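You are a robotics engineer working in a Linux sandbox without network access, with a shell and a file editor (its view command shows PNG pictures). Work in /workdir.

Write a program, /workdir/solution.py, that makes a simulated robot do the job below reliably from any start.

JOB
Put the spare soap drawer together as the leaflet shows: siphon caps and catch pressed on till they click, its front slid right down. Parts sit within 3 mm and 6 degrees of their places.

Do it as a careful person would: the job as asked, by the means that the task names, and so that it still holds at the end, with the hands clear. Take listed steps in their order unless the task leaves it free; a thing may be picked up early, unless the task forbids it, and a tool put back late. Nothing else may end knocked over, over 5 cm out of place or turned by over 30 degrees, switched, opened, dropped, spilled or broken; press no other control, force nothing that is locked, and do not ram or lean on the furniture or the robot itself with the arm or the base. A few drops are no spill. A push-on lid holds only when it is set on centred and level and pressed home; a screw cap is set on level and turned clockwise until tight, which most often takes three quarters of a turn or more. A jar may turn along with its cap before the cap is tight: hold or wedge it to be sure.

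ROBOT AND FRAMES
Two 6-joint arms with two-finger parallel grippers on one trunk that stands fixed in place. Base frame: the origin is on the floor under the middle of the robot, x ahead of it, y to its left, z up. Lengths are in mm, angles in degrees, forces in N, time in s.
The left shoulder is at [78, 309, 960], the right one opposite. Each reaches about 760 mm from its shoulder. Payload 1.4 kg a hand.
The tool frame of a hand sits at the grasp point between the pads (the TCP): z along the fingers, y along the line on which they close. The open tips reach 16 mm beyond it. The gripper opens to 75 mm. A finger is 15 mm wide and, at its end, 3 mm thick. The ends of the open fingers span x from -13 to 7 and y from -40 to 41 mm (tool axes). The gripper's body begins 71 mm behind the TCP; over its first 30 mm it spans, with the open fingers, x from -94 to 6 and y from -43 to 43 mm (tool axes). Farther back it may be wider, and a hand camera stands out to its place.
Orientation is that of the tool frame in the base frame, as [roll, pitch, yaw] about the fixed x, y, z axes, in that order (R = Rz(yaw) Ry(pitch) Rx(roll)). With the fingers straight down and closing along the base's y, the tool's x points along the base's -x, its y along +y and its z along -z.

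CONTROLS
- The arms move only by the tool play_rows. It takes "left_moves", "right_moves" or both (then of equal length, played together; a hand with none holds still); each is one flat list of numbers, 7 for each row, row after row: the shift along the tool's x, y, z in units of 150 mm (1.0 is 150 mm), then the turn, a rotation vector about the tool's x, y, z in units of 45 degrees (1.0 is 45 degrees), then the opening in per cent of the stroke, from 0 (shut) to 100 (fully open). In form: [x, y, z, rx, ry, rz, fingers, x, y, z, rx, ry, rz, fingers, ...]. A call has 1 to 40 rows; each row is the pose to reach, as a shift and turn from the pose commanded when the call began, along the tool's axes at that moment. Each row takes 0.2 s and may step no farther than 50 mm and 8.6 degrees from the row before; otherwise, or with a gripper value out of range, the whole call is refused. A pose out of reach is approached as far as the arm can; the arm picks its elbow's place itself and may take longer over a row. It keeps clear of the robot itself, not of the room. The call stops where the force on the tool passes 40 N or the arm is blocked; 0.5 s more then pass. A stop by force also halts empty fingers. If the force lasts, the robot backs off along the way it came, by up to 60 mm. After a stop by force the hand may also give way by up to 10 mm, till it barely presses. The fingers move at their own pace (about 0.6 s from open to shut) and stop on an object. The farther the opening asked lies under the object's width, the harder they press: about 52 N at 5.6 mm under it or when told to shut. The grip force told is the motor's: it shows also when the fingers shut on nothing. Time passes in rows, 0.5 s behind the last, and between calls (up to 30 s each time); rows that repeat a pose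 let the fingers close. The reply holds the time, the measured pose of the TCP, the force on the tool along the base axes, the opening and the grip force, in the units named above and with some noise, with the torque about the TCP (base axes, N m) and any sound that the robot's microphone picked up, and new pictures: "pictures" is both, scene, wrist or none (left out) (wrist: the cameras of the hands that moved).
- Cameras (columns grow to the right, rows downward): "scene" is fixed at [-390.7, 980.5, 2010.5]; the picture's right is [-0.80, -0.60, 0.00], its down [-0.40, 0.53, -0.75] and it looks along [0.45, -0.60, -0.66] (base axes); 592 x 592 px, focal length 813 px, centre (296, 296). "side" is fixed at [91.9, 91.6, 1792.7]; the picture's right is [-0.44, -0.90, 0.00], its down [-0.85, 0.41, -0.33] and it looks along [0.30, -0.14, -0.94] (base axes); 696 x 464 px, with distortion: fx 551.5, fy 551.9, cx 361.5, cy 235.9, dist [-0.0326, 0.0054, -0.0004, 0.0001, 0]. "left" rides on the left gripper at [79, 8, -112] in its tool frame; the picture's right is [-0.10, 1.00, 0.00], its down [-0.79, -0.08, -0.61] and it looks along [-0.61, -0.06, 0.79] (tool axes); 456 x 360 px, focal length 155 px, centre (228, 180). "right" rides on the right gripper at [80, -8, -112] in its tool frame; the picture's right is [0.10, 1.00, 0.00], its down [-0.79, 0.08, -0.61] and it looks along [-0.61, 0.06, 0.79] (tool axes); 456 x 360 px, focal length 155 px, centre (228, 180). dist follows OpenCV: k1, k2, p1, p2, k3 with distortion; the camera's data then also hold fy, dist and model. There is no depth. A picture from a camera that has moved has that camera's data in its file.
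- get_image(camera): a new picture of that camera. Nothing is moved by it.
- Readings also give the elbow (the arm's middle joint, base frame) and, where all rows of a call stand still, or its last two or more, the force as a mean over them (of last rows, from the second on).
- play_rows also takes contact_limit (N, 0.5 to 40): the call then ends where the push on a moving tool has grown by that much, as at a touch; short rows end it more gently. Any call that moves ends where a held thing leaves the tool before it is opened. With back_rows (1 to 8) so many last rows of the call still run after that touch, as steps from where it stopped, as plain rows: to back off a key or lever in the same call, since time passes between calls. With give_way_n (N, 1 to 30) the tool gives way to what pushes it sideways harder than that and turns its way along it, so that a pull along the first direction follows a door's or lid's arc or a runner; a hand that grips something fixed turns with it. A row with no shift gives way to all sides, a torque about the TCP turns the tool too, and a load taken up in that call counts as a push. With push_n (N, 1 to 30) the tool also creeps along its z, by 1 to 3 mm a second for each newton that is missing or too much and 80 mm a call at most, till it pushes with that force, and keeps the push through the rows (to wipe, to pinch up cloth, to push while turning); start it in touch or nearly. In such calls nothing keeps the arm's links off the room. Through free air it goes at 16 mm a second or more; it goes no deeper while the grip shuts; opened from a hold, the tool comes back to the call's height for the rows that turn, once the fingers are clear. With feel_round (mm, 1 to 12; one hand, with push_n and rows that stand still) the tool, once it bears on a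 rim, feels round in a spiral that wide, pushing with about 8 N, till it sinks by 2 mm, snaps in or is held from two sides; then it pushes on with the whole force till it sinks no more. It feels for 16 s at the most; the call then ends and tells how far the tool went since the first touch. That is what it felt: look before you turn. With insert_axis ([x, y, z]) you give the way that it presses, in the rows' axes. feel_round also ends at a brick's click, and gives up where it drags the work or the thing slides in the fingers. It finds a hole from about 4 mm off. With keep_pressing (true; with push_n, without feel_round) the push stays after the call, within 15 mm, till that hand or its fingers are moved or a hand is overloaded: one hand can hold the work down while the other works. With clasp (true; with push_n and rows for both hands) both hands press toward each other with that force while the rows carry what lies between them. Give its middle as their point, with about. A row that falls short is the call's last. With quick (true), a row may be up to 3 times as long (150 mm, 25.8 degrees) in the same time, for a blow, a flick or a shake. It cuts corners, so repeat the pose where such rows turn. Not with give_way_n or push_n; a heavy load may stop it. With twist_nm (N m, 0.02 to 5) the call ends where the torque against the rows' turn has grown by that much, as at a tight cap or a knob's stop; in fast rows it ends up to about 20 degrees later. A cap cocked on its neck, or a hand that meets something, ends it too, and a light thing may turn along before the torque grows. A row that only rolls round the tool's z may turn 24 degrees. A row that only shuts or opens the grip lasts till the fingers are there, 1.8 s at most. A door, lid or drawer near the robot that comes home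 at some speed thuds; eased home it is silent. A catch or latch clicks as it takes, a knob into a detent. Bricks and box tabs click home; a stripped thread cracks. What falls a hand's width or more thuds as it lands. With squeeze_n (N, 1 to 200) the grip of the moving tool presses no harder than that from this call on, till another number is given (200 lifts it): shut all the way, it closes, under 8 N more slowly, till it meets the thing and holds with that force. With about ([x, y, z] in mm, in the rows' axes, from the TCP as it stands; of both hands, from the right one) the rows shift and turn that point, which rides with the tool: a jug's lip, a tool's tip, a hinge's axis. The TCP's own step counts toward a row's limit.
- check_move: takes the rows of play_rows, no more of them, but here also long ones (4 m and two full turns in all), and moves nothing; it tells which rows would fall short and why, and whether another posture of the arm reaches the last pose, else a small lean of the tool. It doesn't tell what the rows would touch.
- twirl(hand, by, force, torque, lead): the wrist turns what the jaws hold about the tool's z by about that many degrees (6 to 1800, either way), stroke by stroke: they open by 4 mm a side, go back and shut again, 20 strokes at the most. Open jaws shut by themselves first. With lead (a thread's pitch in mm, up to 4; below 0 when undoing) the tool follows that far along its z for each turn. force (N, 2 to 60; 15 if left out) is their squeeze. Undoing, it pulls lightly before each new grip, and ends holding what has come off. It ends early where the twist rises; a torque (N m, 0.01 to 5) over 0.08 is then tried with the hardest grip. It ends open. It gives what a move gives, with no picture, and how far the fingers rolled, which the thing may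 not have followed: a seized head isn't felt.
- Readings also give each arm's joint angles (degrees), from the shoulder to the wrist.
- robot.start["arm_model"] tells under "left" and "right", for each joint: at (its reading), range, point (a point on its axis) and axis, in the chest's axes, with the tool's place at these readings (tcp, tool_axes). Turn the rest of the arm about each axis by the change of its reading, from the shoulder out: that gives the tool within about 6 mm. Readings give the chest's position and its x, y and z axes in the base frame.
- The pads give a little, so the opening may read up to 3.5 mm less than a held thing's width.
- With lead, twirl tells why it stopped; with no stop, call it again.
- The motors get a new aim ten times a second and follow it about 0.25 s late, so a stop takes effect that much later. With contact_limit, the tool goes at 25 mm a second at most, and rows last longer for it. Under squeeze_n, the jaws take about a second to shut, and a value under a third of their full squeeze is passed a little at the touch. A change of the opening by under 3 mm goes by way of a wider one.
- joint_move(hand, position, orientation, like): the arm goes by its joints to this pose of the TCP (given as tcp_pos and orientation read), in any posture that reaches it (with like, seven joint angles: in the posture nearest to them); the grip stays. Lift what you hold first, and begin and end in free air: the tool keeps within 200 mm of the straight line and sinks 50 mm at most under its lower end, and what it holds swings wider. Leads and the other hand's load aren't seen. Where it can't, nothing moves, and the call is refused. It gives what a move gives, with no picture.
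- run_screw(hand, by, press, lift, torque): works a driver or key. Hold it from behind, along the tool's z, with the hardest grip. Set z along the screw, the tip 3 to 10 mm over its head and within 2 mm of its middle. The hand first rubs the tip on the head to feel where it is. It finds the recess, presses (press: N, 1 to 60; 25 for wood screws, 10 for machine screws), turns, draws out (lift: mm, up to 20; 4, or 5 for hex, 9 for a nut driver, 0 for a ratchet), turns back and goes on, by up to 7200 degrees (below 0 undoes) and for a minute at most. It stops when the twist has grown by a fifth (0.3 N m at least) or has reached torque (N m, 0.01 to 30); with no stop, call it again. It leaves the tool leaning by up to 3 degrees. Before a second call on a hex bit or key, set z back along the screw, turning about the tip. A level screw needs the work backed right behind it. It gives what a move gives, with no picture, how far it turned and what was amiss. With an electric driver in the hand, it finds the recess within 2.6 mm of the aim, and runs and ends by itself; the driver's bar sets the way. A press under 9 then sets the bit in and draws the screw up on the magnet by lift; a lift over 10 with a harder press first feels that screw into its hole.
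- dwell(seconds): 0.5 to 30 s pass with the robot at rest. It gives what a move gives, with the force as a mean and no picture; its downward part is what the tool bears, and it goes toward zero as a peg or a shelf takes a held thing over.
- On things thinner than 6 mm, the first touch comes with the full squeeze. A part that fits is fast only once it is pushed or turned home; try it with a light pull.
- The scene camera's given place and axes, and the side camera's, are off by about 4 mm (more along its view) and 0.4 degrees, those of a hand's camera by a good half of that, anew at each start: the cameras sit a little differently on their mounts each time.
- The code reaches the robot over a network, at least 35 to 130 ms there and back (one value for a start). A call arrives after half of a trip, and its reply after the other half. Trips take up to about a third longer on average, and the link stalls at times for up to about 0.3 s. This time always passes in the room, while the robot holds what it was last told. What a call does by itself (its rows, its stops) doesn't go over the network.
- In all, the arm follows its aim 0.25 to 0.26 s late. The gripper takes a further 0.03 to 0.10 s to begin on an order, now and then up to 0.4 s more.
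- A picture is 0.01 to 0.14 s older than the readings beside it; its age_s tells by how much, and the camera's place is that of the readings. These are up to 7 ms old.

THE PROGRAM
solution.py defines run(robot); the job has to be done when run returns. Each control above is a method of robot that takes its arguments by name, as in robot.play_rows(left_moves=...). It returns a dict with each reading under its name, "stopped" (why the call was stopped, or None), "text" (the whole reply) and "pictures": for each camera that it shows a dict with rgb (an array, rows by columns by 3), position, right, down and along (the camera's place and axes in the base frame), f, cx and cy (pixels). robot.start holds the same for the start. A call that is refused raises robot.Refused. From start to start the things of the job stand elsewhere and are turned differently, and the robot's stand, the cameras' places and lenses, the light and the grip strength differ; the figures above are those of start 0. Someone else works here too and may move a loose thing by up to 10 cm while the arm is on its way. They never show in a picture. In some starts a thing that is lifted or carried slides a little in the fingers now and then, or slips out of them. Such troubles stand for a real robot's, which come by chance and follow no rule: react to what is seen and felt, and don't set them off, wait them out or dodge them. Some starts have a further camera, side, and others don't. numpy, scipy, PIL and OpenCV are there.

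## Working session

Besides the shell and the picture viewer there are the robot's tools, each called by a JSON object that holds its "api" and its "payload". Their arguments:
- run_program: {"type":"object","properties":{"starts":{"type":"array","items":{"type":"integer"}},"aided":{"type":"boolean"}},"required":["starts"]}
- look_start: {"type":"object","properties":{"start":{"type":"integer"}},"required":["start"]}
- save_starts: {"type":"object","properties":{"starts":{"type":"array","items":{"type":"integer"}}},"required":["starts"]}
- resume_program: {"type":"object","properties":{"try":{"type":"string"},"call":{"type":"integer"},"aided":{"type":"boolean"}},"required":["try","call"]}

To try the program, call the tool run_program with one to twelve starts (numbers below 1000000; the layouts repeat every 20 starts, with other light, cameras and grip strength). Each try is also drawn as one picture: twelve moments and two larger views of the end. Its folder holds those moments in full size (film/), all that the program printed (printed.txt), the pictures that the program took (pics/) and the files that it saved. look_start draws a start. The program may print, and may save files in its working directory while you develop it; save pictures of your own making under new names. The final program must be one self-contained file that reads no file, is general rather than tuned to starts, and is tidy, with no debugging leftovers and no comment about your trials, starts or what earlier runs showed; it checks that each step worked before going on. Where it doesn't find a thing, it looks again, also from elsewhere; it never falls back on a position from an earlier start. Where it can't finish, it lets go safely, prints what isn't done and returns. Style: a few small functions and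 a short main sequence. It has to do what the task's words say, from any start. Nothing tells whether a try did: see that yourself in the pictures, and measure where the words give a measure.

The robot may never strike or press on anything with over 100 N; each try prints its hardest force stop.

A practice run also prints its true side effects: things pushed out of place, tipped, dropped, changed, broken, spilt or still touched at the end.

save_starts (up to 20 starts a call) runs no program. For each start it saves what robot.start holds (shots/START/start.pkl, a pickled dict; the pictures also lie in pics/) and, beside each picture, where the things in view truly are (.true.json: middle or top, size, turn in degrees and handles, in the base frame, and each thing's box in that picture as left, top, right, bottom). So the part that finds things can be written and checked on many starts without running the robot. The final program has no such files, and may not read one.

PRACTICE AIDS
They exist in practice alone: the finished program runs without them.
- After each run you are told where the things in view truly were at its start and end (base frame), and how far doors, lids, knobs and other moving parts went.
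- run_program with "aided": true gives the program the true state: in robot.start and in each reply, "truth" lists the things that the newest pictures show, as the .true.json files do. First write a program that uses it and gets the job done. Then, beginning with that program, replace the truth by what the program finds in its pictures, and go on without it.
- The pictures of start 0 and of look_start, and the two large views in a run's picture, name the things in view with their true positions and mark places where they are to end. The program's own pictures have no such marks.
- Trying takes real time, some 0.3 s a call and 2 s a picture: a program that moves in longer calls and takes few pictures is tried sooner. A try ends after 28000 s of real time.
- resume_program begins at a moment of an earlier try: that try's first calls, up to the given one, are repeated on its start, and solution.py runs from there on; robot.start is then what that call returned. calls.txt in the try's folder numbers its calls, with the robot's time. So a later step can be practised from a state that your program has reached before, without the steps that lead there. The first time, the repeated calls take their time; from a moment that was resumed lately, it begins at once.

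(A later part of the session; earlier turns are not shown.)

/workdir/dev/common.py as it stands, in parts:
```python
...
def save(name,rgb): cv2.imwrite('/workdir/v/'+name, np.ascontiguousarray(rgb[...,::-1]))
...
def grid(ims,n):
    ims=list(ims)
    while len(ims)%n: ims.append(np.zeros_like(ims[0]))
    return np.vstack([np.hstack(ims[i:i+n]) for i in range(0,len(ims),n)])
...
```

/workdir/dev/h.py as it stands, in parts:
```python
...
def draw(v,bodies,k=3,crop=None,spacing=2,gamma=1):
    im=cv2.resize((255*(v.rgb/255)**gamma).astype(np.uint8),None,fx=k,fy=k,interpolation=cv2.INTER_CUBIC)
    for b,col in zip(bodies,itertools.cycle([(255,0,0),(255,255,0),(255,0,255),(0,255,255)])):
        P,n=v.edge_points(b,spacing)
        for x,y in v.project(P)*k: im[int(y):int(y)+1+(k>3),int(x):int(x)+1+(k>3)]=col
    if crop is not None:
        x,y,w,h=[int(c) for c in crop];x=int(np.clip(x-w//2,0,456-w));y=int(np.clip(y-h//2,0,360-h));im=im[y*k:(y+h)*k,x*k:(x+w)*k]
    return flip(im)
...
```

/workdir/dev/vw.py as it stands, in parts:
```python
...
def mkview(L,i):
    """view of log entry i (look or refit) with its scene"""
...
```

```bash
cd /workdir && cat src/c_zfind.py src/d_chain.py src/e_arm.py
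```

```text
# ---------------------------------------------------------------- finding

def tone(rgb):
    """Two measures of hue and one of brightness, each in units of its usual scatter."""
    return np.log(np.float32(rgb) + 4) @ np.float32([[12, 0, 0], [-12, -12, 4], [0, 12, 0]])


def likeness(tones, *colours):
    """From 0 to 1: how surely each tone is one of these colours rather than another of the palette."""
    distance = np.stack([((tones - shade) ** 2).sum(-1) for shade in tone(PALETTE)])
    weight = np.exp(0.5 * (distance.min(0) - distance))
    return weight[[PALETTE.index(colour) for colour in colours]].sum(0) / weight.sum(0)


@functools.lru_cache(3)
def balanced_tones(view):
    """The tones of a picture with its colour cast taken out, by the wood of the bench."""
    tones = tone(view.smooth)
    wood = np.r_[tones[likeness(tones, WOOD) > 0.5], [tone(WOOD)]]
    return tones - np.median(wood, 0) + tone(WOOD)


def stands_out(views, part):
    """The share of the part's visible surface that looks more like it than like what would be seen behind it."""
    votes = [np.ones(10)]
    for view in views:
        pixels = np.mgrid[0:view.size[0]:2, 0:view.size[1]:2].T.reshape(-1, 2)
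        pixels = pixels[view.cast(pixels + 0.5, [part])[1] > 0]
        own, behind = (tone(view.cast(pixels + 0.5, scene)[2]) for scene in
                       (view.scene, [body for body in view.scene if body is not part]))
        seen, way = balanced_tones(view)[pixels[:, 1], pixels[:, 0]] - behind, own - behind
        votes.append(((seen * way).sum(1) > 0.3 * (way * way).sum(1))[norm(way, axis=1) > 2])
    return np.concatenate(votes).mean()


class Clues:
    """How much each pixel of a view speaks for a thing of this colour; what the scene explains says nothing."""

    def __init__(self, view, colour):
        self.view, tones = view, balanced_tones(view)
        own, possible = likeness(tones, colour), likeness(tones, *(GREYS if colour in GREYS else [colour]))
        grid = np.mgrid[1:view.size[0]:2, 1:view.size[1]:2].T
        label, _, expected = (x.reshape(*grid.shape[:2], -1) for x in view.cast(grid.reshape(-1, 2), view.scene))
        alike = (likeness(tone(expected), colour) > 0.5) | (expected == BLACK).all(2)
        outline = cv2.morphologyEx(np.float32(label % 9973), cv2.MORPH_GRADIENT, np.ones((2, 2))) > 0
        self.shown, unknown = (1 - cv2.dilate(cv2.resize(np.float32(mask), view.size), np.ones((3, 3)))
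                               for mask in (alike, outline))
        self.faces = np.array([0.3 * own + 0.4 * (possible - 1), own - 0.4]) * self.shown
        self.telling, self.possible = self.shown * unknown, possible
        slopes = np.array([norm(np.cos(angle) * view.slopes[0] + np.sin(angle) * view.slopes[1], axis=2)
                           for angle in np.arange(8) * np.pi / 8], np.float32)
        top = slopes.max(0) + 1e-3
        strength = top ** 2 / (top ** 2 + (1 + view.smooth.mean(2) / 18) ** 2)
        self.sharp = (slopes / top) ** 8 * strength * cv2.dilate(possible, np.ones((5, 5))) * self.telling
        self.lure = (self.sharp.max(0) * cv2.dilate(own + 0.05, np.ones((5, 5)))).astype(float) ** 2 + 1e-9

    def coloured(self, points):
        """The share of these points that have the colour, where nothing else explains it."""
        pixels = np.float32(self.view.project(points))[None]
        return cv2.remap(self.possible * self.shown, pixels, None, cv2.INTER_NEAREST).mean()

    def propose(self, sketch, rests):
        """Slides each resting pose along till one of its edges lies on a promising pixel."""
        view, n = self.view, len(rests)
        row, column = np.divmod(rng.choice(self.lure.size, n, p=self.lure.ravel() / self.lure.sum()), view.size[0])
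        rays = view.rays(np.c_[column, row] + 0.5) @ view.T[:3, :3].T
        points = (rests[:, :3] @ np.c_[rng.choice(sketch.points, n), np.ones(n)][..., None])[..., 0] - view.T[:3, 3]
        return pose(rays * points[:, 2:] / np.minimum(rays[:, 2:], -0.2) - points) @ rests

    def judge(self, sketch, poses, blur):
        """For each pose, how much of the colour and of the edges it explains, give or take blur pixels."""
        view, local = self.view, np.float32(inv(self.view.T) @ poses)

        def seen(image, layer, points):
            pixels = view.f * points[:, :2] / np.maximum(points[:, 2:], 20) + view.centre[:, None]
            u, v = np.clip(pixels, 0, view.size[:, None] - 1).astype(int).transpose(1, 0, 2)
            return image[layer, v, u] * (u > 0) * (v > 0) * (u < view.size[0] - 1) * (v < view.size[1] - 1)

        points, spans, left, right, spots, normals = (local[:, :3, :3] @ np.float32(vectors.T) for vectors in (
            sketch.points, sketch.spans, sketch.left, sketch.right, sketch.spots, sketch.normals))
        points, spots = points + local[:, :3, 3:], spots + local[:, :3, 3:]
        left, right = (left * points).sum(1) < 0, (right * points).sum(1) < 0
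        du, dv = (view.f * (spans - spans[:, 2:] * points / points[:, 2:]) / points[:, 2:]).transpose(1, 0, 2)[:2]
        length = np.hypot(du, dv) * ((left != right) | (left & sketch.creased))
        area = sketch.area * np.maximum(-(normals * spots).sum(1), 0) * view.f ** 2 / np.maximum(spots[:, 2], 20) ** 3
        edges = np.array([cv2.GaussianBlur(cv2.dilate(layer, np.ones((2 * blur - 1,) * 2)), (0, 0), blur / 2)
                          for layer in self.sharp]) - 0.15 * self.telling
        direction, lit = np.rint(np.arctan2(du, -dv) * 8 / np.pi) % 8, poses[:, 2, :3] @ sketch.normals.T > 0.7
        return (length * seen(edges, direction.astype(int), points) + area * seen(self.faces, 1 * lit, spots) / 6).sum(1)


class Sketch:
    """A thin sample of the edges and faces of solids, by which thousands of poses are judged at once."""

    def __init__(self, solids, count=150):
        edges, faces = [], []
        for solid in solids:
            edges += [[*solid.corners[[a, b]], *solid.planes[[i, j], :3],
                       [solid.faces[i] != solid.faces[j] or solid.planes[[i, j], 2].max() == 1] * 3]
                      for a, b, i, j in solid.edges]
            hull = ConvexHull(solid.corners)
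            faces += [[*solid.corners[k], plane[:3]] for k, plane in zip(hull.simplices, hull.equations)]
        edges, faces = np.array(edges), np.array(faces)
        lengths = norm(edges[:, 1] - edges[:, 0], axis=1)
        areas = norm(np.cross(faces[:, 1] - faces[:, 0], faces[:, 2] - faces[:, 0]), axis=1) / 2
        edges, faces = (x[np.searchsorted(size.cumsum(), (np.arange(count) + 0.5) / count * size.sum())]
                        for x, size in ((edges, lengths), (faces, areas)))
        spans = edges[:, 1] - edges[:, 0]
        self.points = edges[:, 0] + rng.random((count, 1)) * spans
        self.spans = spans / norm(spans, axis=1, keepdims=True) * lengths.sum() / count
        self.left, self.right, self.creased = edges[:, 2], edges[:, 3], edges[:, 4, 0] > 0
        self.spots = (rng.dirichlet((1, 1, 1), count)[..., None] * faces[:, :3]).sum(1)
        self.normals, self.area = faces[:, 3], areas.sum() / count


def guesses(clues, body, rests, allowed):
    """A few distinct poses that explain the clues well. They are bred from these resting poses."""
    sketch = Sketch(body.solids)
    scale = np.repeat([1, 40 / norm(sketch.points, axis=1).max()], 3) * [2, 2, 0.7, 0.7, 0.7, 3]

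    def judge(poses, blur):
        return sum(clue.judge(sketch, poses, blur) for clue in clues) - 1e6 * ~allowed(poses[:, :3, 3])

    poses = np.concatenate([clue.propose(sketch, rests) for clue in clues])
    poses = poses[allowed(poses[:, :3, 3])]
    if len(poses) < 40:
        return []
    poses = poses[np.argsort(-judge(poses, 5))[:40]]
    for blur in (5, 5, 4, 4, 3, 3, 2, 2, 1, 1, 1):
        steps = rng.normal(size=(40, 40, 6)) * rng.random((40, 40, 1)) * scale * blur
        steps[:, 0] = 0
        brood = pose(turn=steps[..., 3:].reshape(-1, 3)).reshape(40, 40, 4, 4) @ poses[:, None]
        brood[..., :3, 3] = poses[:, None, :3, 3] + steps[..., :3]
        scores = judge(brood.reshape(-1, 4, 4), blur).reshape(40, 40)
        poses = brood[np.arange(40), scores.argmax(1)]
    distinct = []
    for T in poses[np.argsort(-scores.max(1))]:
        new = all(body.apart(T, other) > 7 for other in distinct)
        if new and max(clue.coloured(apply(T, sketch.spots)) for clue in clues) > 0.5:
            distinct.append(T)
    return distinct[:6]


def best_fit(views, body, poses, spread=LOOSE, spacing=1.5):
    """Fits the body from each of these poses and leaves it at the best. Gives the share of its edges that fit."""
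    results = [(-np.inf, 0, None)]
    for body.T in list(poses):
        (share,), (merit,), _ = fit(views, [body], {body: spread}, spacing)
        phantom = isinstance(body, Part) and stands_out(views, body) < 0.4
        results.append((-1e6, 0, body.T) if phantom or not share else (merit, share, body.T))
    _, share, body.T = max(results, key=lambda result: result[0])
    return share


def lying_poses(body):
    """The ways for a body to lie on a side of its hull, at height 0, and each side's share of the hull."""
    hull = ConvexHull(body.corners)
    a, b, c = body.corners[hull.simplices.T]
    areas = norm(np.cross(b - a, c - a), axis=1) + 1e-9
    sides = [pose((0, 0, -plane[3]), Rotation.align_vectors([0, 0, -1], plane[:3])[0].as_rotvec(degrees=True))
             for plane in hull.equations]
    return np.array(sides), areas / areas.sum()


def find(views, part, scene, fallen):
    """Looks for a part near the cameras, standing and, if it may have fallen, lying. Its pose stays None if it fails."""
    board, middle, n = scene.board.T, np.mean([view.T[:2, 3] for view in views], 0) + (60, 0), 5000
    half_turn = pose((part.corners.min(0) + part.corners.max(0)) * (1, 1, 0), (0, 0, 180))

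    def allowed(places):
        on_bench = (abs(places - board[:3, 3] - (-25, 0, 30)) < (205, 500, 50)).all(1)
        return on_bench & (norm(places[:, :2] - middle, axis=1) < 320)

    clues, poses = [Clues(view, part.colour) for view in views], scene.slots(part) * bool(part.failed)
    sides, shares = lying_poses(part)
    for rests in [np.eye(4)] + [rng.choice(sides, n, p=shares)] * fallen:
        levels, yaws = board[2, 3] + rng.choice([-10, 0, 0], n), rng.uniform(0, 360, n)
        poses += guesses(clues, part, pose(np.outer(levels, (0, 0, 1)), np.outer(yaws, (0, 0, 1))) @ rests, allowed)
    share = best_fit(views, part, poses) and best_fit(views, part, [part.T, part.T @ half_turn])
    if share > 0.5:
        come_to_rest(views, part, scene, share)
    else:
        part.T = None
    debug("find", None, views[-1], part=part, share=share, n=len(poses))  #DEV


def come_to_rest(views, part, scene, share):
    """Takes a part to sit in a slot or to stand level if that fits about as well as the pose that was found."""
    found, slots = part.T, scene.slots(part)
    x, y, _ = found[:3, 3] - scene.board.T[:3, 3]
    level = raised(upright(found), scene.board.T[2, 3] + level_at(x, y) - found[2, 3])
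    part.seated = not part.clicks and part.apart(found, slots[0]) < 3
    for place, part.doubt, within in [(slot, FIXED, 4) for slot in slots] + [(level, STANDING, 12)]:
        if part.apart(found, place) < within and best_fit(views, part, [place], 4 * part.doubt) > share - 0.15:
            return
    part.T, part.doubt = found, LOOSE


# ---------------------------------------------------------------- arms

class Chain:
    """The kinematics of one arm. It takes single postures and poses as well as stacks of them."""

    def __init__(self, model, chest):
        turning = np.any(model["axis"], axis=1)
        self.at, self.range, self.axes = (np.array(model[key])[turning] for key in ("at", "range", "axis"))
        self.points = np.array(model["point"])[turning] + chest
        self.tool = pose(np.add(model["tcp"], chest), turn_of(np.transpose(model["tool_axes"])))

    def forward(self, joints, point=(0, 0, 0)):
        """The tool's pose, and the nudge that a degree of each joint gives to a point of the tool."""
        T, axes, pivots = np.eye(4), [], []
        for angle, pivot, axis in zip((joints - self.at).T, self.points, self.axes):
            T = T @ pose(pivot, np.multiply.outer(angle, axis)) @ pose(-pivot)
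            axes.append(T[..., :3, :3] @ axis)
            pivots.append(T[..., :3, :] @ [*pivot, 1])
        T = T @ self.tool
        shifts = np.radians(np.cross(axes, T[..., :3, :] @ [*point, 1] - pivots))
        return T, np.moveaxis(np.concatenate([shifts, axes], -1), 0, -1)

    def inverse(self, goal):
        """Joint angles that give the tool this pose; nan where there are none."""
        joints = np.tile([0, 30, 100, 40, 90, 0.0], goal.shape[:-2] + (1,))
        for _ in range(14):
            T, J = self.forward(joints)
            step = np.linalg.solve(J + 1e-9 * np.eye(6), change(T, goal)[..., None])[..., 0]
            size = abs(step[..., :5]).max(-1, keepdims=True)
            joints = (joints + step / np.maximum(1, size / 30) + 180) % 360 - 180
            if size.max() < 0.01:
                break
        return np.where(size < 0.1, joints, np.nan)


class Trouble(Exception):
    """A step did not work out."""


def camera_pose(picture):
    return pose(picture["position"], turn_of(np.transpose([picture[k] for k in ("right", "down", "along")])))


class Arm:
    """One arm with its camera.

    A Kalman filter learns from each picture how the arm differs from its readings: error holds
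    six joint offsets, a shift of the shoulder and a nudge of the tool in its own axes."""

    def __init__(self, robot, side, scene):
        self.robot, self.side, self.sign, self.scene = robot, side, 1 if side == "left" else -1, scene
        self.chain = Chain(robot.start["arm_model"][side], robot.start["chest position"])
        self.error, self.covariance = np.zeros(15), doubt(*np.repeat([2, 2, 8, 1, 0.3], 3))
        self.joints, self.opening, self.held, self.grip, self.gripped = None, 75, None, None, None
        self.note(robot.start)
        self.aim = self.joints
        self.mount = self.find_mount(robot.start["pictures"][side])

    def find_mount(self, picture):
        """The camera's pose in the tool frame, from where it shows the fingers."""
        hand, spread = self.hand(np.eye(4)), doubt(2, 2, 2, 0.25, 0.25, 0.25)
        view = View(picture, inv(self.chain.forward(self.joints)[0]) @ camera_pose(picture), hand)
        best_fit([view], hand[0], pose(rng.normal(0, 3, (12, 3))), spread, 3)
        best_fit([view], hand[0], [pose(hand[0].T[:3, 3])], spread, 3)
        return inv(hand[0].T) @ view.T

    def hand(self, T):
        return [Body(finger_solids(self.width, -self.sign), T), Body(palm_solids(self.width), T)]

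    def note(self, reply):
        """Takes in the readings of a reply."""
        turn = Rotation.from_euler("xyz", reply[f"{self.side}_orientation"], degrees=True).as_rotvec(degrees=True)
        joints = self.chain.inverse(pose(reply[f"{self.side}_tcp_pos"], turn))
        if self.joints is not None:
            self.covariance[:6, :6] += np.diag(abs(joints - self.joints) * [1, 1, 1, 1, 9, 1] * 0.04 ** 2)
        self.joints, self.width = joints, reply[f"{self.side}_gripper_width"]
        self.force = np.array(reply[f"{self.side}_contact_force"])
        self.listen(reply)
        self.update()

    def listen(self, reply):
        """A part that clicks is home once it has been heard to."""
        if self.held and self.held.clicks and ("snap" in reply["text"] or "click" in reply["text"]):
            self.held.seated = True

    def update(self):
        """Works out the tool's pose T, and moves along what it holds."""
        self.T = self.locate(self.joints)
        if self.held:
            self.held.T = self.T @ self.grip

    def locate(self, joints):
        """Where the tool truly is at these joint readings."""
        error = self.error
        return pose(error[6:9]) @ self.chain.forward(joints + error[:6])[0] @ pose(error[9:12], error[12:])

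    def solve(self, goal):
        """The joint readings at which the tool is truly at goal."""
        error = self.error
        return self.chain.inverse(pose(-error[6:9]) @ goal @ inv(pose(error[9:12], error[12:]))) - error[:6]

    def view(self):
        """Takes a picture."""
        reply, hand = self.robot.get_image(camera=self.side), self.hand(self.T)
        self.listen(reply)
        return View(reply["pictures"][self.side], self.T @ self.mount, self.scene.bodies + hand,
                    hand + [self.held] * bool(self.held))

    def look(self):
        """Takes a picture and finds from the board and the drawer where it was taken from."""
        scene, view = self.scene, self.view()
        expected = view.T
        self.covariance[9:, 9:] += doubt(0.4, 0.4, 0.4, 0.1, 0.1, 0.1)
        J = self.chain.forward(self.joints + self.error[:6], self.mount[:3, 3])[1]
        H = np.c_[J, np.eye(6, 3), nudge_of(self.T, expected[:3, 3])]
        spread, rough = H @ self.covariance @ H.T, doubt(2, 2, 2, 0.7, 0.7, 0.7)
        tries = [(10, expected, scene.drawer.T, None)]
        for slack in (1, 2, 4, 2, 4, 8):
            _, view.T, scene.drawer.T, _ = max(tries, key=lambda result: result[0])
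            doubts = {view: spread + rough * slack ** 2,
                      scene.drawer: doubt(*np.array([1, 1, 0, 0, 0, 0.3]) * slack * scene.jostled + 0.01)}
            shares, merits, left = fit([view], [scene.board, scene.drawer], doubts, 4)
            miss = change(expected, view.T)
            tries.append((merits.sum() - miss @ inv(spread + rough) @ miss, view.T, scene.drawer.T, left))
            if merits.min() > -2 and shares.max() > 0.65:
                break
        _, view.T, scene.drawer.T, left = max(tries, key=lambda result: result[0])
        if left is not None:
            gain = self.covariance @ H.T @ inv(spread + 3 * left[:6, :6])
            self.error += gain @ change(expected, view.T)
            self.covariance -= gain @ H @ self.covariance
        debug("look", self, view, shares=shares, miss=change(expected, view.T), slack=len(tries) - 1, expected=expected, spread=spread, merits=[t[0] for t in tries])  #DEV
        scene.follow_drawer()
        self.update()
        view.riders, view.doubt = view.riders[:2], H @ self.covariance @ H.T
        view.T = self.T @ self.mount
        return view

    def rows(self, path):
        """The rows that take the aim along a path of joint readings."""
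        steps = inv(self.chain.forward(self.aim)[0]) @ self.chain.forward(np.array(path))[0]
        rows = np.c_[steps[:, :3, 3] / 150, turn_of(steps) / 45, np.full(len(steps), self.opening / 0.75)]
        return {f"{self.side}_moves": rows.ravel().tolist()}

    @functools.cache
    def reaches(self, *tool):
        """Asks the robot whether the arm can come down to a tool pose, given flat, without meeting its body."""
        above, there = self.solve(pose([(0, 0, 120), (-8, 0, -4)]) @ np.reshape(tool, (4, 4)))
        path = [*np.linspace(self.aim, above, 5)[1:], there]
        return np.isfinite(path).all() and "short" not in self.robot.check_move(**self.rows(path))["text"]

    def play(self, path):
        try:
            reply = self.robot.play_rows(**self.rows(path))
        except self.robot.Refused as refusal:
            raise Trouble(f"a move was refused ({refusal})") from refusal
        self.note(reply)
        mishap = reply["stopped"] or "out of reach" * ("out of reach" in reply["text"])
        leash = 1.8 + 0.4 * norm(self.force)   # more lag than that means that the robot has cut the rows short
        self.aim = self.joints + np.clip(path[-1] - self.joints, -leash, leash) * (not mishap)
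        debug("play", self, reply=reply)  #DEV
        if mishap:
            raise Trouble(mishap)

    def sweep(self, joints, pace=25):
        """Moves the aim evenly to these joint readings, by about pace mm a row."""
        ends = self.chain.forward(np.linspace(self.aim, joints, 9))[0]
        steps = change(ends[:-1], ends[1:])
        count = int(8 * max(norm(steps[:, :3], axis=1).max() / pace, norm(steps[:, 3:], axis=1).max() / 7.5)) + 2
        path = np.linspace(self.aim, joints, count + 1)[1:]
        for chunk in np.array_split(path, 1 + count // 22):
            self.play(chunk)

    def reach(self, goal):
        joints = self.solve(goal)
        if not ((joints > self.chain.range[:, 0]) & (joints < self.chain.range[:, 1])).all():
            raise Trouble("out of reach")
        return joints

    def go(self, goal, pace=25):
        self.sweep(self.reach(goal), pace)

    def steer(self, goal, rise=None):
        """Closes most of the gap to goal; with rise, the aim goes up by that much whatever the gap in height.

        In free air the aim skips the play that friction gives the shoulder when it reverses."""
        step = np.clip(0.7 * change(self.T, goal), -8, 8)
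        step[2] = step[2] if rise is None else rise
        turns = self.reach(nudged(self.T, step)) - self.joints
        lag = (self.aim - self.joints)[1]
        if abs(turns[1]) > 0.08 and -0.7 < lag < 1 and self.force[2] < 3:
            turns[1] += max(0.35 - lag, 0) if turns[1] > 0 else -0.7 - lag
        self.play(np.linspace(self.aim, self.aim + turns, 5)[1:])

    def settle(self, goal, within=0.4):
        """Brings the tool to goal through free air, more exactly sideways than in height.

        Every move ends a little at random, so the demands are eased from step to step."""
        for step in range(12):
            gap, slack = change(self.T, goal), within + 0.02 * step ** 2
            there = norm(gap[:2]) < slack and abs(gap[2]) < 1 + slack and norm(gap[3:]) < 1.5 * slack
            if there or (self.force[2] > 7 and gap[2] < 0):
                break
            self.steer(goal)
        debug("settle", self, gap=change(self.T, goal), steps=step)  #DEV
        if norm(change(self.T, goal)[:3]) > 4:
            raise Trouble("the hand is caught on something")

    def lower(self, path, end, force=4, stride=4):
        """Follows the poses path(height) down to end, till the tool bears with that force, or till a click.

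        Gives the height reached."""
        height, stalls = self.T[2, 3] - path(0)[2, 3], 0
        while height > end + 0.7 and stalls < 8 + 2 * min(self.force[2], force) and not (self.held and self.held.seated):
            step, before = np.clip((height - end) / 2, 1.5, stride), height
            self.steer(path(height - step), -step)
            height = self.T[2, 3] - path(0)[2, 3]
            stalls = max(0, stalls + 1 - 3 * (before - height) / step)
            if self.force[2] > force and (before - height < step / 2 or self.force[2] > force + 8):
                break
        return height

    def ease(self):
        """Takes the pressure off."""
        self.sweep(self.joints, 6)

    def set_opening(self, opening):
        self.opening = opening
        self.play([self.aim] * 5)
```

```bash
cd /workdir && cat src/f_plan.py; cat dev/pre.py; cat dev/vw.py; cat dev/lg.py; cat dev/mk.sh
```

```text
# ---------------------------------------------------------------- planning

GAP = 6          # room between an open finger and the part
HEADROOM = 100   # height over the board at which things are carried
UNEVEN = [box(xs, ys, (-1, 20), SLATE) for xs, ys in (   # where the drawer and the parts' stands take up the board
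    ((-80, 110), (-150, 150)), ((-85, 95), (-240, -165)), ((-90, -10), (160, 300)))]


class Scene:
    """What is known of the work."""

    def __init__(self):
        self.board, self.drawer, self.parts = Body(board_solids()), Body(drawer_solids()), make_parts()
        self.surroundings = Body(surrounding_solids())
        self.bodies = [self.board, self.drawer, *self.parts, Body(PLINTH, np.eye(4))]
        self.jostled = 0.5

    def slots(self, part):
        """The poses of a part in its seat and, if it has one, in its holder."""
        return [self.drawer.T @ part.seat] + ([] if part.holder is None else [self.board.T @ part.holder])

    def follow_drawer(self):
        """Moves the seated parts along with the drawer."""
        for part in self.parts:
            if part.seated:
                part.T = self.drawer.T @ part.seat

    def obstacles(self, part):
        return [body for body in [self.surroundings] + self.bodies if body.T is not None and body is not part]


def aloft(scene, tool, points):
    """The tool's pose raised or lowered till the lowest of these points of it is at carrying height."""
    return raised(tool, scene.board.T[2, 3] + HEADROOM - apply(tool, points)[:, 2].min())


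def strain(arm, tools):
    """How near the arm comes to its joints' limits at each tool pose; inf where it can't get there."""
    joints = arm.solve(tools)
    margin = np.nan_to_num(np.minimum(joints - arm.chain.range[:, 0], arm.chain.range[:, 1] - joints))
    margin[:, 2] -= 20   # near full stretch the elbow's last degrees give no reach
    return np.where(margin.min(1) > 4, (5 / np.maximum(margin, 1)).sum(1), np.inf)


def holds(arm, part, T, among=None):
    """The ways for an arm to hold a part that stands at T: cost and tool pose by the number of the grasp."""
    among = range(len(part.grasps)) if among is None else among
    ways = [(k, T @ twin @ part.grasps[k].T) for k in among for twin in part.twins]
    ways = [(k, tool) for k, tool in ways if tool[2, 2] < -0.45]
    if not ways:
        return {}
    tools, best = np.array([tool for _, tool in ways]), {}
    obstacles = [Body(part.solids, T)] + arm.scene.obstacles(part)
    lifted = raised(tools, arm.scene.board.T[2, 3] + HEADROOM - apply(T, part.corners)[:, 2].min())
    costs = strain(arm, tools) + strain(arm, lifted) + 15 * (tools[:, 2, 0] + 0.1) ** 2
    for failed in part.failed:
        costs += 3 * np.exp(-(norm(change(failed, tools), axis=1) / 20) ** 2)
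    for i in np.argsort(costs)[:np.isfinite(costs).sum()]:
        k, tool = ways[i]
        points, room = hand_points(part.grasps[k].width + 2 * GAP)
        if k not in best and all((body.clearance(apply(tool, points)) > room).all() for body in obstacles):
            best[k] = costs[i] + part.grasps[k].cost, tool
    return best


Move = namedtuple("Move", "cost arm grasp start end")


def best_move(arms, part, starts, ends, limit=np.inf):
    """The cheapest way to carry a part between two places, given each arm's holds at both; or None."""
    moves = [Move(start[k][0] + end[k][0], arm, part.grasps[k], start[k][1], end[k][1])
             for arm, start, end in zip(arms, starts, ends) for k in start if k in end]
    for move in sorted(moves, key=lambda move: move.cost):
        if move.cost < limit and all(tool[0, 3] > 340 or move.arm.reaches(*tool.flat) for tool in move[3:]):
            return move


def resting_places(scene, part, attitude):
    """Poses on the board or the bench where the part can rest in this attitude, clear of everything."""
    edges = np.concatenate([apply(body.T, wire(body.solids, 8)) for body in scene.obstacles(part)])
    body, outline, uneven = Body(part.solids), wire(part.solids, 20), Body(UNEVEN, scene.board.T)
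    for y in rng.uniform(-440, 440, 600):
        for x, yaw in rng.uniform((-150, 0), (120, 360), (150, 2)):
            body.T = scene.board.T @ pose((x, y, level_at(x, y)), (0, 0, yaw)) @ attitude
            if body.T[0, 3] > 280 and uneven.clearance(apply(body.T, outline)).min() > 0:
                if (body.clearance(edges[norm(edges - body.T[:3, 3], axis=1) < 130]) > 9).all():
                    yield body.T
                    break


def route(arms, part, goals, attitude):
    """The first move toward one of these poses, and whether it gets there or else to a stop for a new grasp."""
    starts, ends = [holds(arm, part, part.T) for arm in arms], [{} for _ in arms]
    for T, (arm, end) in itertools.product(goals, zip(arms, ends)):
        end.update({k: way for k, way in holds(arm, part, T).items() if k not in end or way[0] < end[k][0]})
    direct = best_move(arms, part, starts, ends)
    cost, best = (direct.cost, (direct, True)) if direct else (np.inf, None)
    useful = sorted(set().union(*starts, *ends))
    for count, T in enumerate(resting_places(arms[0].scene, part, attitude) if cost > 14 else ()):
        stops = [holds(arm, part, T, useful) for arm in arms]
        first = best_move(arms, part, starts, stops, cost - 4)
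        second = first and best_move(arms, part, stops, ends, cost - 4 - first.cost)
        if second:
            cost, best = first.cost + second.cost + 4, (first, False)
        if count > (40 if best else 150):
            break
    if not best:
        raise Trouble(f"no grasp brings the {part.name} to its place")
    return best


def plan(arms, part):
    """The next move for a part, and whether it ends in the seat. A part that has fallen over is stood up first."""
    scene, standing = arms[0].scene, np.eye(4)
    if not part.fallen:
        return route(arms, part, [scene.drawer.T @ part.seat], standing)
    sides, shares = lying_poses(part)
    lying = sides[(np.log(shares) + 20 * sides[:, 2, :3] @ part.T[2, :3]).argmax()]
    return route(arms, part, itertools.islice(resting_places(scene, part, standing), 40), lying)[0], False
import pickle, time, traceback, re as _re
LOG=[];TRUTH={};LAST={}
TN={'green cap':'green siphon cap','blue cap':'blue siphon cap','cover':'softener cover','comb':'lint comb','flap':'liquid flap','catch':'release catch','front':'drawer front'}
TC={'green cap':((0,0,34.5),0),'blue cap':((0,0,34.5),0),'catch':((11.5,0,9),0),'flap':((0,0,37),90),'comb':((0,0,37),90),'cover':((0,0,14),0),'front':((0,0,39),0)}
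def truepose(name,t):
    T=pose(t['centre'],(0,0,t['yaw']+TC[name][1]))@pose(-np.array(TC[name][0]))
    if t['tilt']==0: T[2,3]=t['foot_top_z'][0]
    return T
class Spy:
    def __init__(s,r): s.r=r;s.start=r.start;s.Refused=r.Refused;s.n=0;s.see(r.start);LOG.append(dict(kind='start',start=r.start))
    def see(s,r):
        t=r.get('truth')
        if t:
            for x in (t if isinstance(t,list) else t.get('things',[])): TRUTH[x['name']]=x
        LAST['truth']=t;LAST['t']=r.get('t',LAST.get('t'));LAST['call']=s.n
    def __getattr__(s,n):
        def f(**k):
            s.n+=1;r=getattr(s.r,n)(**k);s.see(r)
            if n=='get_image' and 'heard' in r['text']: LOG.append(dict(kind='note',what='IMG '+r['text'][r['text'].index('heard'):][:30]))
            return r
        return f
def debug(kind,arm=None,view=None,**k):
    e=dict(kind=kind,t=LAST.get('t'),call=LAST.get('call'),cpu=time.process_time())
    if arm is not None: e.update(side=arm.side,T=arm.T,force=arm.force,width=arm.width,held=arm.held and arm.held.name,grip=arm.grip,lag=np.array(arm.aim-arm.joints),joints=arm.joints,error=arm.error.copy(),mount=getattr(arm,'mount',None))
    if view is not None:
        e.update(cam=view.T,rgb=view.rgb,f=view.f,centre=view.centre,truth=LAST.get('truth'),poses=[(getattr(b,'name',len(b.solids)),b.T) for b in view.scene])
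    if 'reply' in k:
        r=k.pop('reply');e.update(stopped=r['stopped'],text=' '.join(l for l in r['text'].split('\n') if not _re.match(r'(left_|right_|chest|t:|truth)',l))[:500])
    if 'part' in k: k['pT']=k['part'].T;k['part']=k['part'].name
    e.update(k);LOG.append(e)
def dump(): pickle.dump(LOG,open('log.pkl','wb'))
from h import *
PARTS={p.name:p for p in make_parts()};BS,DS=board_solids(),drawer_solids()
def mkview(L,i):
    """view of log entry i (look or refit) with its scene"""
    e=L[i];j=i
    while L[j]['kind']!='look': j-=1
    a=L[j];sc=[];v=View(dict(rgb=e['rgb'],f=e['f'],cx=e['centre'][0],cy=e['centre'][1]),e['cam'],sc);v.named={}
    P=e["poses"];P=P[:9]+P[10:12] if len(P)>11 and P[9][0]==1 else P[:11];poses=[p for p in P if p[1] is not None];n=len(poses)
    for k,(name,T) in enumerate(poses):
        S=BS if k==0 else DS if k==1 else finger_solids(a['width'],1 if a['side']=='right' else -1) if k==n-2 else palm_solids(a["width"]) if k==n-1 else PARTS[name].solids
        sc.append(Body(S,T));v.named[name]=sc[-1]
    v.a=a;v.e=e
    return v
def crop(L,i,k=4,size=110,raw=False):
    v=mkview(L,i);e=L[i];b=v.named.get(e.get('part') or v.a['held'])
    if size>=360: im=draw(v,[] if raw else [v.scene[0],v.scene[1]]+v.scene[2:-2],k,gamma=.8)
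    else:
        c=v.project(apply(b.T,b.corners).mean(0)) if b else v.project(v.a['T'][:3,3]);im=draw(v,[] if raw else ([b] if b else [])+[v.scene[1]],k,(c[0],c[1],size,size),gamma=.8)
    cv2.putText(im,str(i),(3,14),0,.5,(255,255,0));return im
if __name__=='__main__':
    a=sys.argv[1:];run=int(a[0]);k,size,n=int(a[1]),int(a[2]),int(a[3]);ims=[]
    for x in a[4:]:
        s,ii=x.split(':');L=log(run,s)
        for i in ii.split(','): ims.append(crop(L,int(i.rstrip('r')),k,size,i.endswith('r')))
    save('a.png',grid(ims,n))
from h import *
import re
def f(x,n=1): return '['+' '.join(f'{v:.{n}f}' for v in np.ravel(x))+']'
def show(run,s,level=0,lo=0,hi=1e9):
    L=log(run,s);print('== start',s,'t',round([e['t'] for e in L if e.get('t')][-1]),'cpu',round([e['cpu'] for e in L if e.get('cpu')][-1]));line=''
    for i,e in enumerate(L):
        k=e['kind']
        if not lo<=i<=hi: continue
        if k=='plan': print(line);line=f"#{i} {e['name'][:5]} {e['side'][0]}{e['cost']:.0f}{'' if e['last'] else ' STOP'}:"
        elif k=='look' and (level>0 or e['slack']>1): line+=f" L{i}{f(e['shares'])}{f(e['miss'][:3])}"+(f"!{e['slack']}" if e['slack']>1 else '')
        elif k=='refit' and (level>0 or e['shares'][0]<.55): line+=f" r{i}:{e['shares'][0]:.2f}"
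        elif k=='find' and (level>0 or e['share']>.3): line+=f" F{i}{e['part'][:5]}:{e['share']:.2f}"+('' if e['pT'] is None or e['pT'][2,2]>.9995 else f"t{np.degrees(np.arccos(e['pT'][2,2])):.0f}")
        elif k=='shut' and level>0: line+=f" w{e['width']}"
        elif k=='settle' and (norm(e['gap'][:3])>2.5 or level>0 and e['steps']==6): line+=f" U{i}{f(e['gap'][:3])}"
        elif k=='grip' and (level>0 or abs(e['slip'][[0,2,4]]).max()>2): line+=f" {'G' if e.get('slid') else 'g'}{i}{f(e['slip'][[0,2,4]])}"+(f"{f(e['wide'][[0,2,4]])}{f(e['shares'],2)}" if level>0 else '')
        elif k=='stop': line+=f" s{i}:{e['left']:.1f}"+('*' if e['click'] else '')
        elif k=='seated' and (level>0 or abs(e['off']).max()>1.5): line+=f" seat{f(e['off'][:3])}"
        elif k=='trouble': line+=f" TROUBLE{i} {e['why'][:90]}"
        elif k=='note': line+=f" <{i} {e['what']}>"
        elif k=='play':
            if level>1: line+=f"\n  {i} c{e['call']} {f(e['T'][:3,3])} F{f(e['force'],0)} w{e['width']} {e['text'][:60] if level>2 else ''}"
            for w in re.findall(r'click|thud|crack|out of reach|left the|slid|slip',e['text']): line+=f" ({w}{i})"
    print(line)
if __name__=='__main__':
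    a=sys.argv[1:]
    for s in (a[1].split(',') if len(a)>1 and a[1]!='*' else [d.split('start')[-1] for d in sorted(glob.glob(f'/workdir/runs/{int(a[0]):03d}_*'))]): show(int(a[0]),int(s),*map(int,a[2:]))
#!/bin/bash
# development build; with "final" the tidy one
cd /workdir
if [ "$1" = final ]; then cat src/[a-g]_*.py | grep -v '#DEV' > solution.py
else cat src/[a-g]_*.py dev/pre.py "$@" > solution.py; fi
python -m py_compile solution.py
```

```bash
cd /workdir/dev && cat h.py; python lg.py 27 3016 1 | cut -c1-2500; ls ../runs | tail -20
```

```text
from common import *
import time,sys
np.set_printoptions(suppress=True,linewidth=220,precision=2)
for f in sorted(glob.glob('/workdir/src/[a-z]_*.py')): exec(compile(open(f).read(),f,'exec'))
def debug(*a,**k): pass
def rtcp(r,h):
    T=np.eye(4);T[:3,:3]=Rotation.from_euler('xyz',r[h+'_orientation'],degrees=True).as_matrix();T[:3,3]=r[h+'_tcp_pos'];return T
def pcam(p):
    T=np.eye(4);T[:3,:3]=Rotation.from_matrix(np.c_[p['right'],p['down'],p['along']]).as_matrix();T[:3,3]=p['position'];return T
def draw(v,bodies,k=3,crop=None,spacing=2,gamma=1):
    im=cv2.resize((255*(v.rgb/255)**gamma).astype(np.uint8),None,fx=k,fy=k,interpolation=cv2.INTER_CUBIC)
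    for b,col in zip(bodies,itertools.cycle([(255,0,0),(255,255,0),(255,0,255),(0,255,255)])):
        P,n=v.edge_points(b,spacing)
        for x,y in v.project(P)*k: im[int(y):int(y)+1+(k>3),int(x):int(x)+1+(k>3)]=col
    if crop is not None:
        x,y,w,h=[int(c) for c in crop];x=int(np.clip(x-w//2,0,456-w));y=int(np.clip(y-h//2,0,360-h));im=im[y*k:(y+h)*k,x*k:(x+w)*k]
    return flip(im)
NAMES={'green siphon cap':(lambda:cap_solids(GREEN),(0,0,34.5),0),'blue siphon cap':(lambda:cap_solids(BLUE),(0,0,34.5),0),'release catch':(catch_solids,(11.5,0,9),0),'liquid flap':(lambda:plate_solids(SLATE),(0,0,37),90),'lint comb':(lambda:plate_solids(BLACK),(0,0,37),90),'softener cover':(cover_solids,(0,0,14),0),'drawer front':(front_solids,(0,0,39),0)}
def truepose(t):
    T=pose(t['centre'],(0,0,t['yaw']+NAMES[t['name']][2]))@pose(-np.array(NAMES[t['name']][1]))
    if t['tilt']==0: T[2,3]=t['foot_top_z'][0]
    return T
def views9(tags=None,starts=S9):
    import common
    lock={(s,tag):T for s,tag,c,T,left,q in pickle.load(open('/workdir/dev/lock9.pkl','rb'))};BS,DS=board_solids(),drawer_solids();SS={n:x[0]() for n,x in NAMES.items()}
    for s in starts:
        O=common.board(s);tr=truth(s)
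        for tag,c,p,r in pics(9,None,s):
            if tag=='start' or (tags and tag not in tags): continue
            T=lock[s,tag];H=T@inv(pcam(p))@rtcp(r,c)
            v=View(p,T,[Body(BS,pose(O)),Body(DS,pose(O)),Body(finger_solids(75,1 if c=='right' else -1),H),Body(palm_solids(75),H)])
            v.parts={n:Body(SS[n],truepose(tr[n])) for n in NAMES if n in tr};v.s,v.tag,v.tr,v.O=s,tag,tr,O
            yield v
== start 3016 t 924 cpu 147
 <3 board 0.78> L4[0.5 0.7][10.2 -8.9 -0.0] L6[0.6 0.9][2.1 5.7 6.5] L8[0.7 0.8][2.4 3.0 0.6] L10[0.8 0.7][-3.0 5.7 1.6] F11green:0.72 F12blue :0.72 F13cover:0.00 F14catch:0.80 F15front:0.72 L19[0.8 0.9][2.6 12.1 5.5] L21[0.8 0.9][1.8 -1.1 -0.3] L23[0.9 0.8][-0.9 0.3 0.5] F24cover:0.98t20
#27 green r4: L30[0.9 0.7][2.5 -1.9 0.8] r31:0.79 L41[1.0 1.0][0.0 0.0 0.0] r42:0.90 w10.7 L62[0.9 0.9][-0.8 -3.1 4.6] g63[0.2 0.0 -0.0][-1.7 3.5 -0.5][0.75 0.65] r64:0.75 L76[0.8 0.9][-1.3 1.2 -0.2] g77[0.2 -0.0 0.0][-1.7 3.7 -0.5][0.79 0.69] r78:0.79 s105:-0.3* L109[0.9 0.9][0.3 0.4 -0.5] r110:0.76 seat[-0.3 0.1 0.1]
#116 blue  r3: L119[0.9 0.8][1.7 2.4 2.6] r120:0.74 L132[1.0 1.0][0.0 0.0 0.0] r133:0.70 w10.6 L149[0.9 0.9][0.1 -0.8 -0.7] g150[-0.8 0.4 -0.4][-2.7 3.3 -0.7][0.70 0.69] r151:0.70 L162[0.9 0.9][0.1 -0.1 -0.5] g163[-0.8 0.4 -0.3][-3.4 3.8 -1.4][0.79 0.70] r164:0.79 s194:0.7* L198[0.9 0.9][-1.1 0.2 -1.2] r199:0.71 seat[0.2 -0.4 -0.0]
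#205 cover l13 STOP: L208[0.9 0.6][-0.9 1.4 2.1] r209:0.86 L218[1.0 1.0][0.0 0.0 0.0] r219:0.91 w29.0 L235[0.9 0.0][-0.8 -2.0 -1.0] g236[-0.1 -0.0 0.5][-0.2 0.1 0.9][0.95 0.96] r237:0.95
#255 cover l4: L258[0.9 0.0][-2.0 0.1 0.2] r259:0.95 L268[1.0 1.0][0.0 0.0 0.0] r269:0.93 U284[-1.0 0.0 -0.6] w5.3 L291[0.8 0.8][-3.6 2.0 -2.3] g292[-0.3 1.8 -0.4][-0.2 3.0 0.6][0.73 0.72] r293:0.73 L304[0.9 0.9][-1.2 -0.0 0.2] g305[-0.2 0.9 -0.4][-0.6 3.5 -0.7][0.66 0.74] r306:0.66 s332:9.6 L339[0.9 0.8][-0.1 -0.4 0.2] g340[0.1 0.6 -0.3][-0.1 3.7 -0.3][0.69 0.77] r341:0.69 s367:0.5 L371[0.8 0.9][-0.7 -0.3 -0.4] r372:0.78 seat[0.3 0.6 -0.6]
#378 comb l3: L381[0.8 0.9][0.8 0.2 2.5] r382:0.79 L395[1.0 1.0][0.0 0.0 0.0] r396:0.82 w2.1 L408[0.9 0.7][-0.9 -0.5 0.1] g409[-0.3 0.1 -0.1][-3.5 5.3 -2.3][0.88 0.83] r410:0.88 L419[0.9 0.7][-0.4 -0.9 -0.4] g420[-0.1 0.1 -0.1][-4.0 5.4 -2.6][0.86 0.84] r421:0.86 s452:0.2 L456[0.9 0.7][0.2 -0.2 -0.8] r457:0.79 seat[0.1 -0.2 -0.0]
#461 flap l3: L464[0.9 0.9][0.3 0.7 1.1] r465:0.74 L474[1.0 1.0][0.0 0.0 0.0] r475:0.77 w2.0 L487[0.9 0.7][-1.4 0.1 -2.3] g488[-0.1 -0.0 -0.1][-3.0 5.4 -2.1][0.76 0.74] r489:0.76 L499[0.9 0.8][-0.4 -0.7 -0.5] g500[0.1 -0.1 -0.0][-3.7 5.5 -2.7][0.83 0.85] r501:0.83 s535:0.3 L539[0.9 0.7][-0.8 -0.8 -1.1] r540:0.82 seat[-0.0 1.2 -0.0]
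#545 catch l6: L549[0.7 0.9][-1.3 -0.5 -1.5] r550:0.70 L558[1.0 1.0][0.0 0.0 0.0] r559:0.77 w17.0 L570[0.8 0.8][0.3 -1.6 2.5] g571[-0.5 0.0 0.1][-3.0 5.4 -5.3][0.54 0.62] r572:0.54 L581[0.9 0.8][-0.7 0.9 0.5] g582[-0.6 0.2 0.3][-2.9 5.0 -5.1][0.60 0.69] r583:0.60 s595:-0.3* L599[0.9 0.9][-0.7 0.4 -0.1] r600:0.62 seat[-0.2 -0.3 0.2]
#604 front r5: L607[0.9 0.6][2.0 1.4 0.7] r608:0.81 L618[1.0 1.0][0.0 0.0 0.0] r619:0.42 w15.2 L636[0.9 0.9][-0.1 -0.1 0.3] g637[1.6 -0.6 -0.0][-3.5 4.7 -3.1][0.68 0.71] r638:0.68 L647[0.9 0.9][0.6 0.6 0.1] g648[1.6 -0.2 -0.1][-4.0 4.6 -3.5][0.64 0.70] r649:0.64 s678:-0.2 L682[0.9 0.9][-0.5 1.3 -0.6] r683:0.67 seat[1.3 1.1 0.2]
025_start14
025_start9
026_start14
026_start15
026_start16
026_start17
026_start18
026_start9
027_start3002
027_start3003
027_start3007
027_start3008
027_start3009
027_start3016
027_start3017
027_start3018
027_start3020
027_start3021
027_start3030
027_start3033
```

```bash
cd /workdir/dev && python - <<'E'
from vw import *
L=log(27,3016)
ims=[]
for i in (6,8,10,608,619,638,649,683):
    v=mkview(L,i); im=draw(v,[],1,gamma=.8); im=cv2.resize(im,None,fx=1.1,fy=1.1);cv2.putText(im,str(i),(3,14),0,.5,(255,255,0));ims.append(im)
save('a.png',grid(ims,3))
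E
```

```text
(no output)
```

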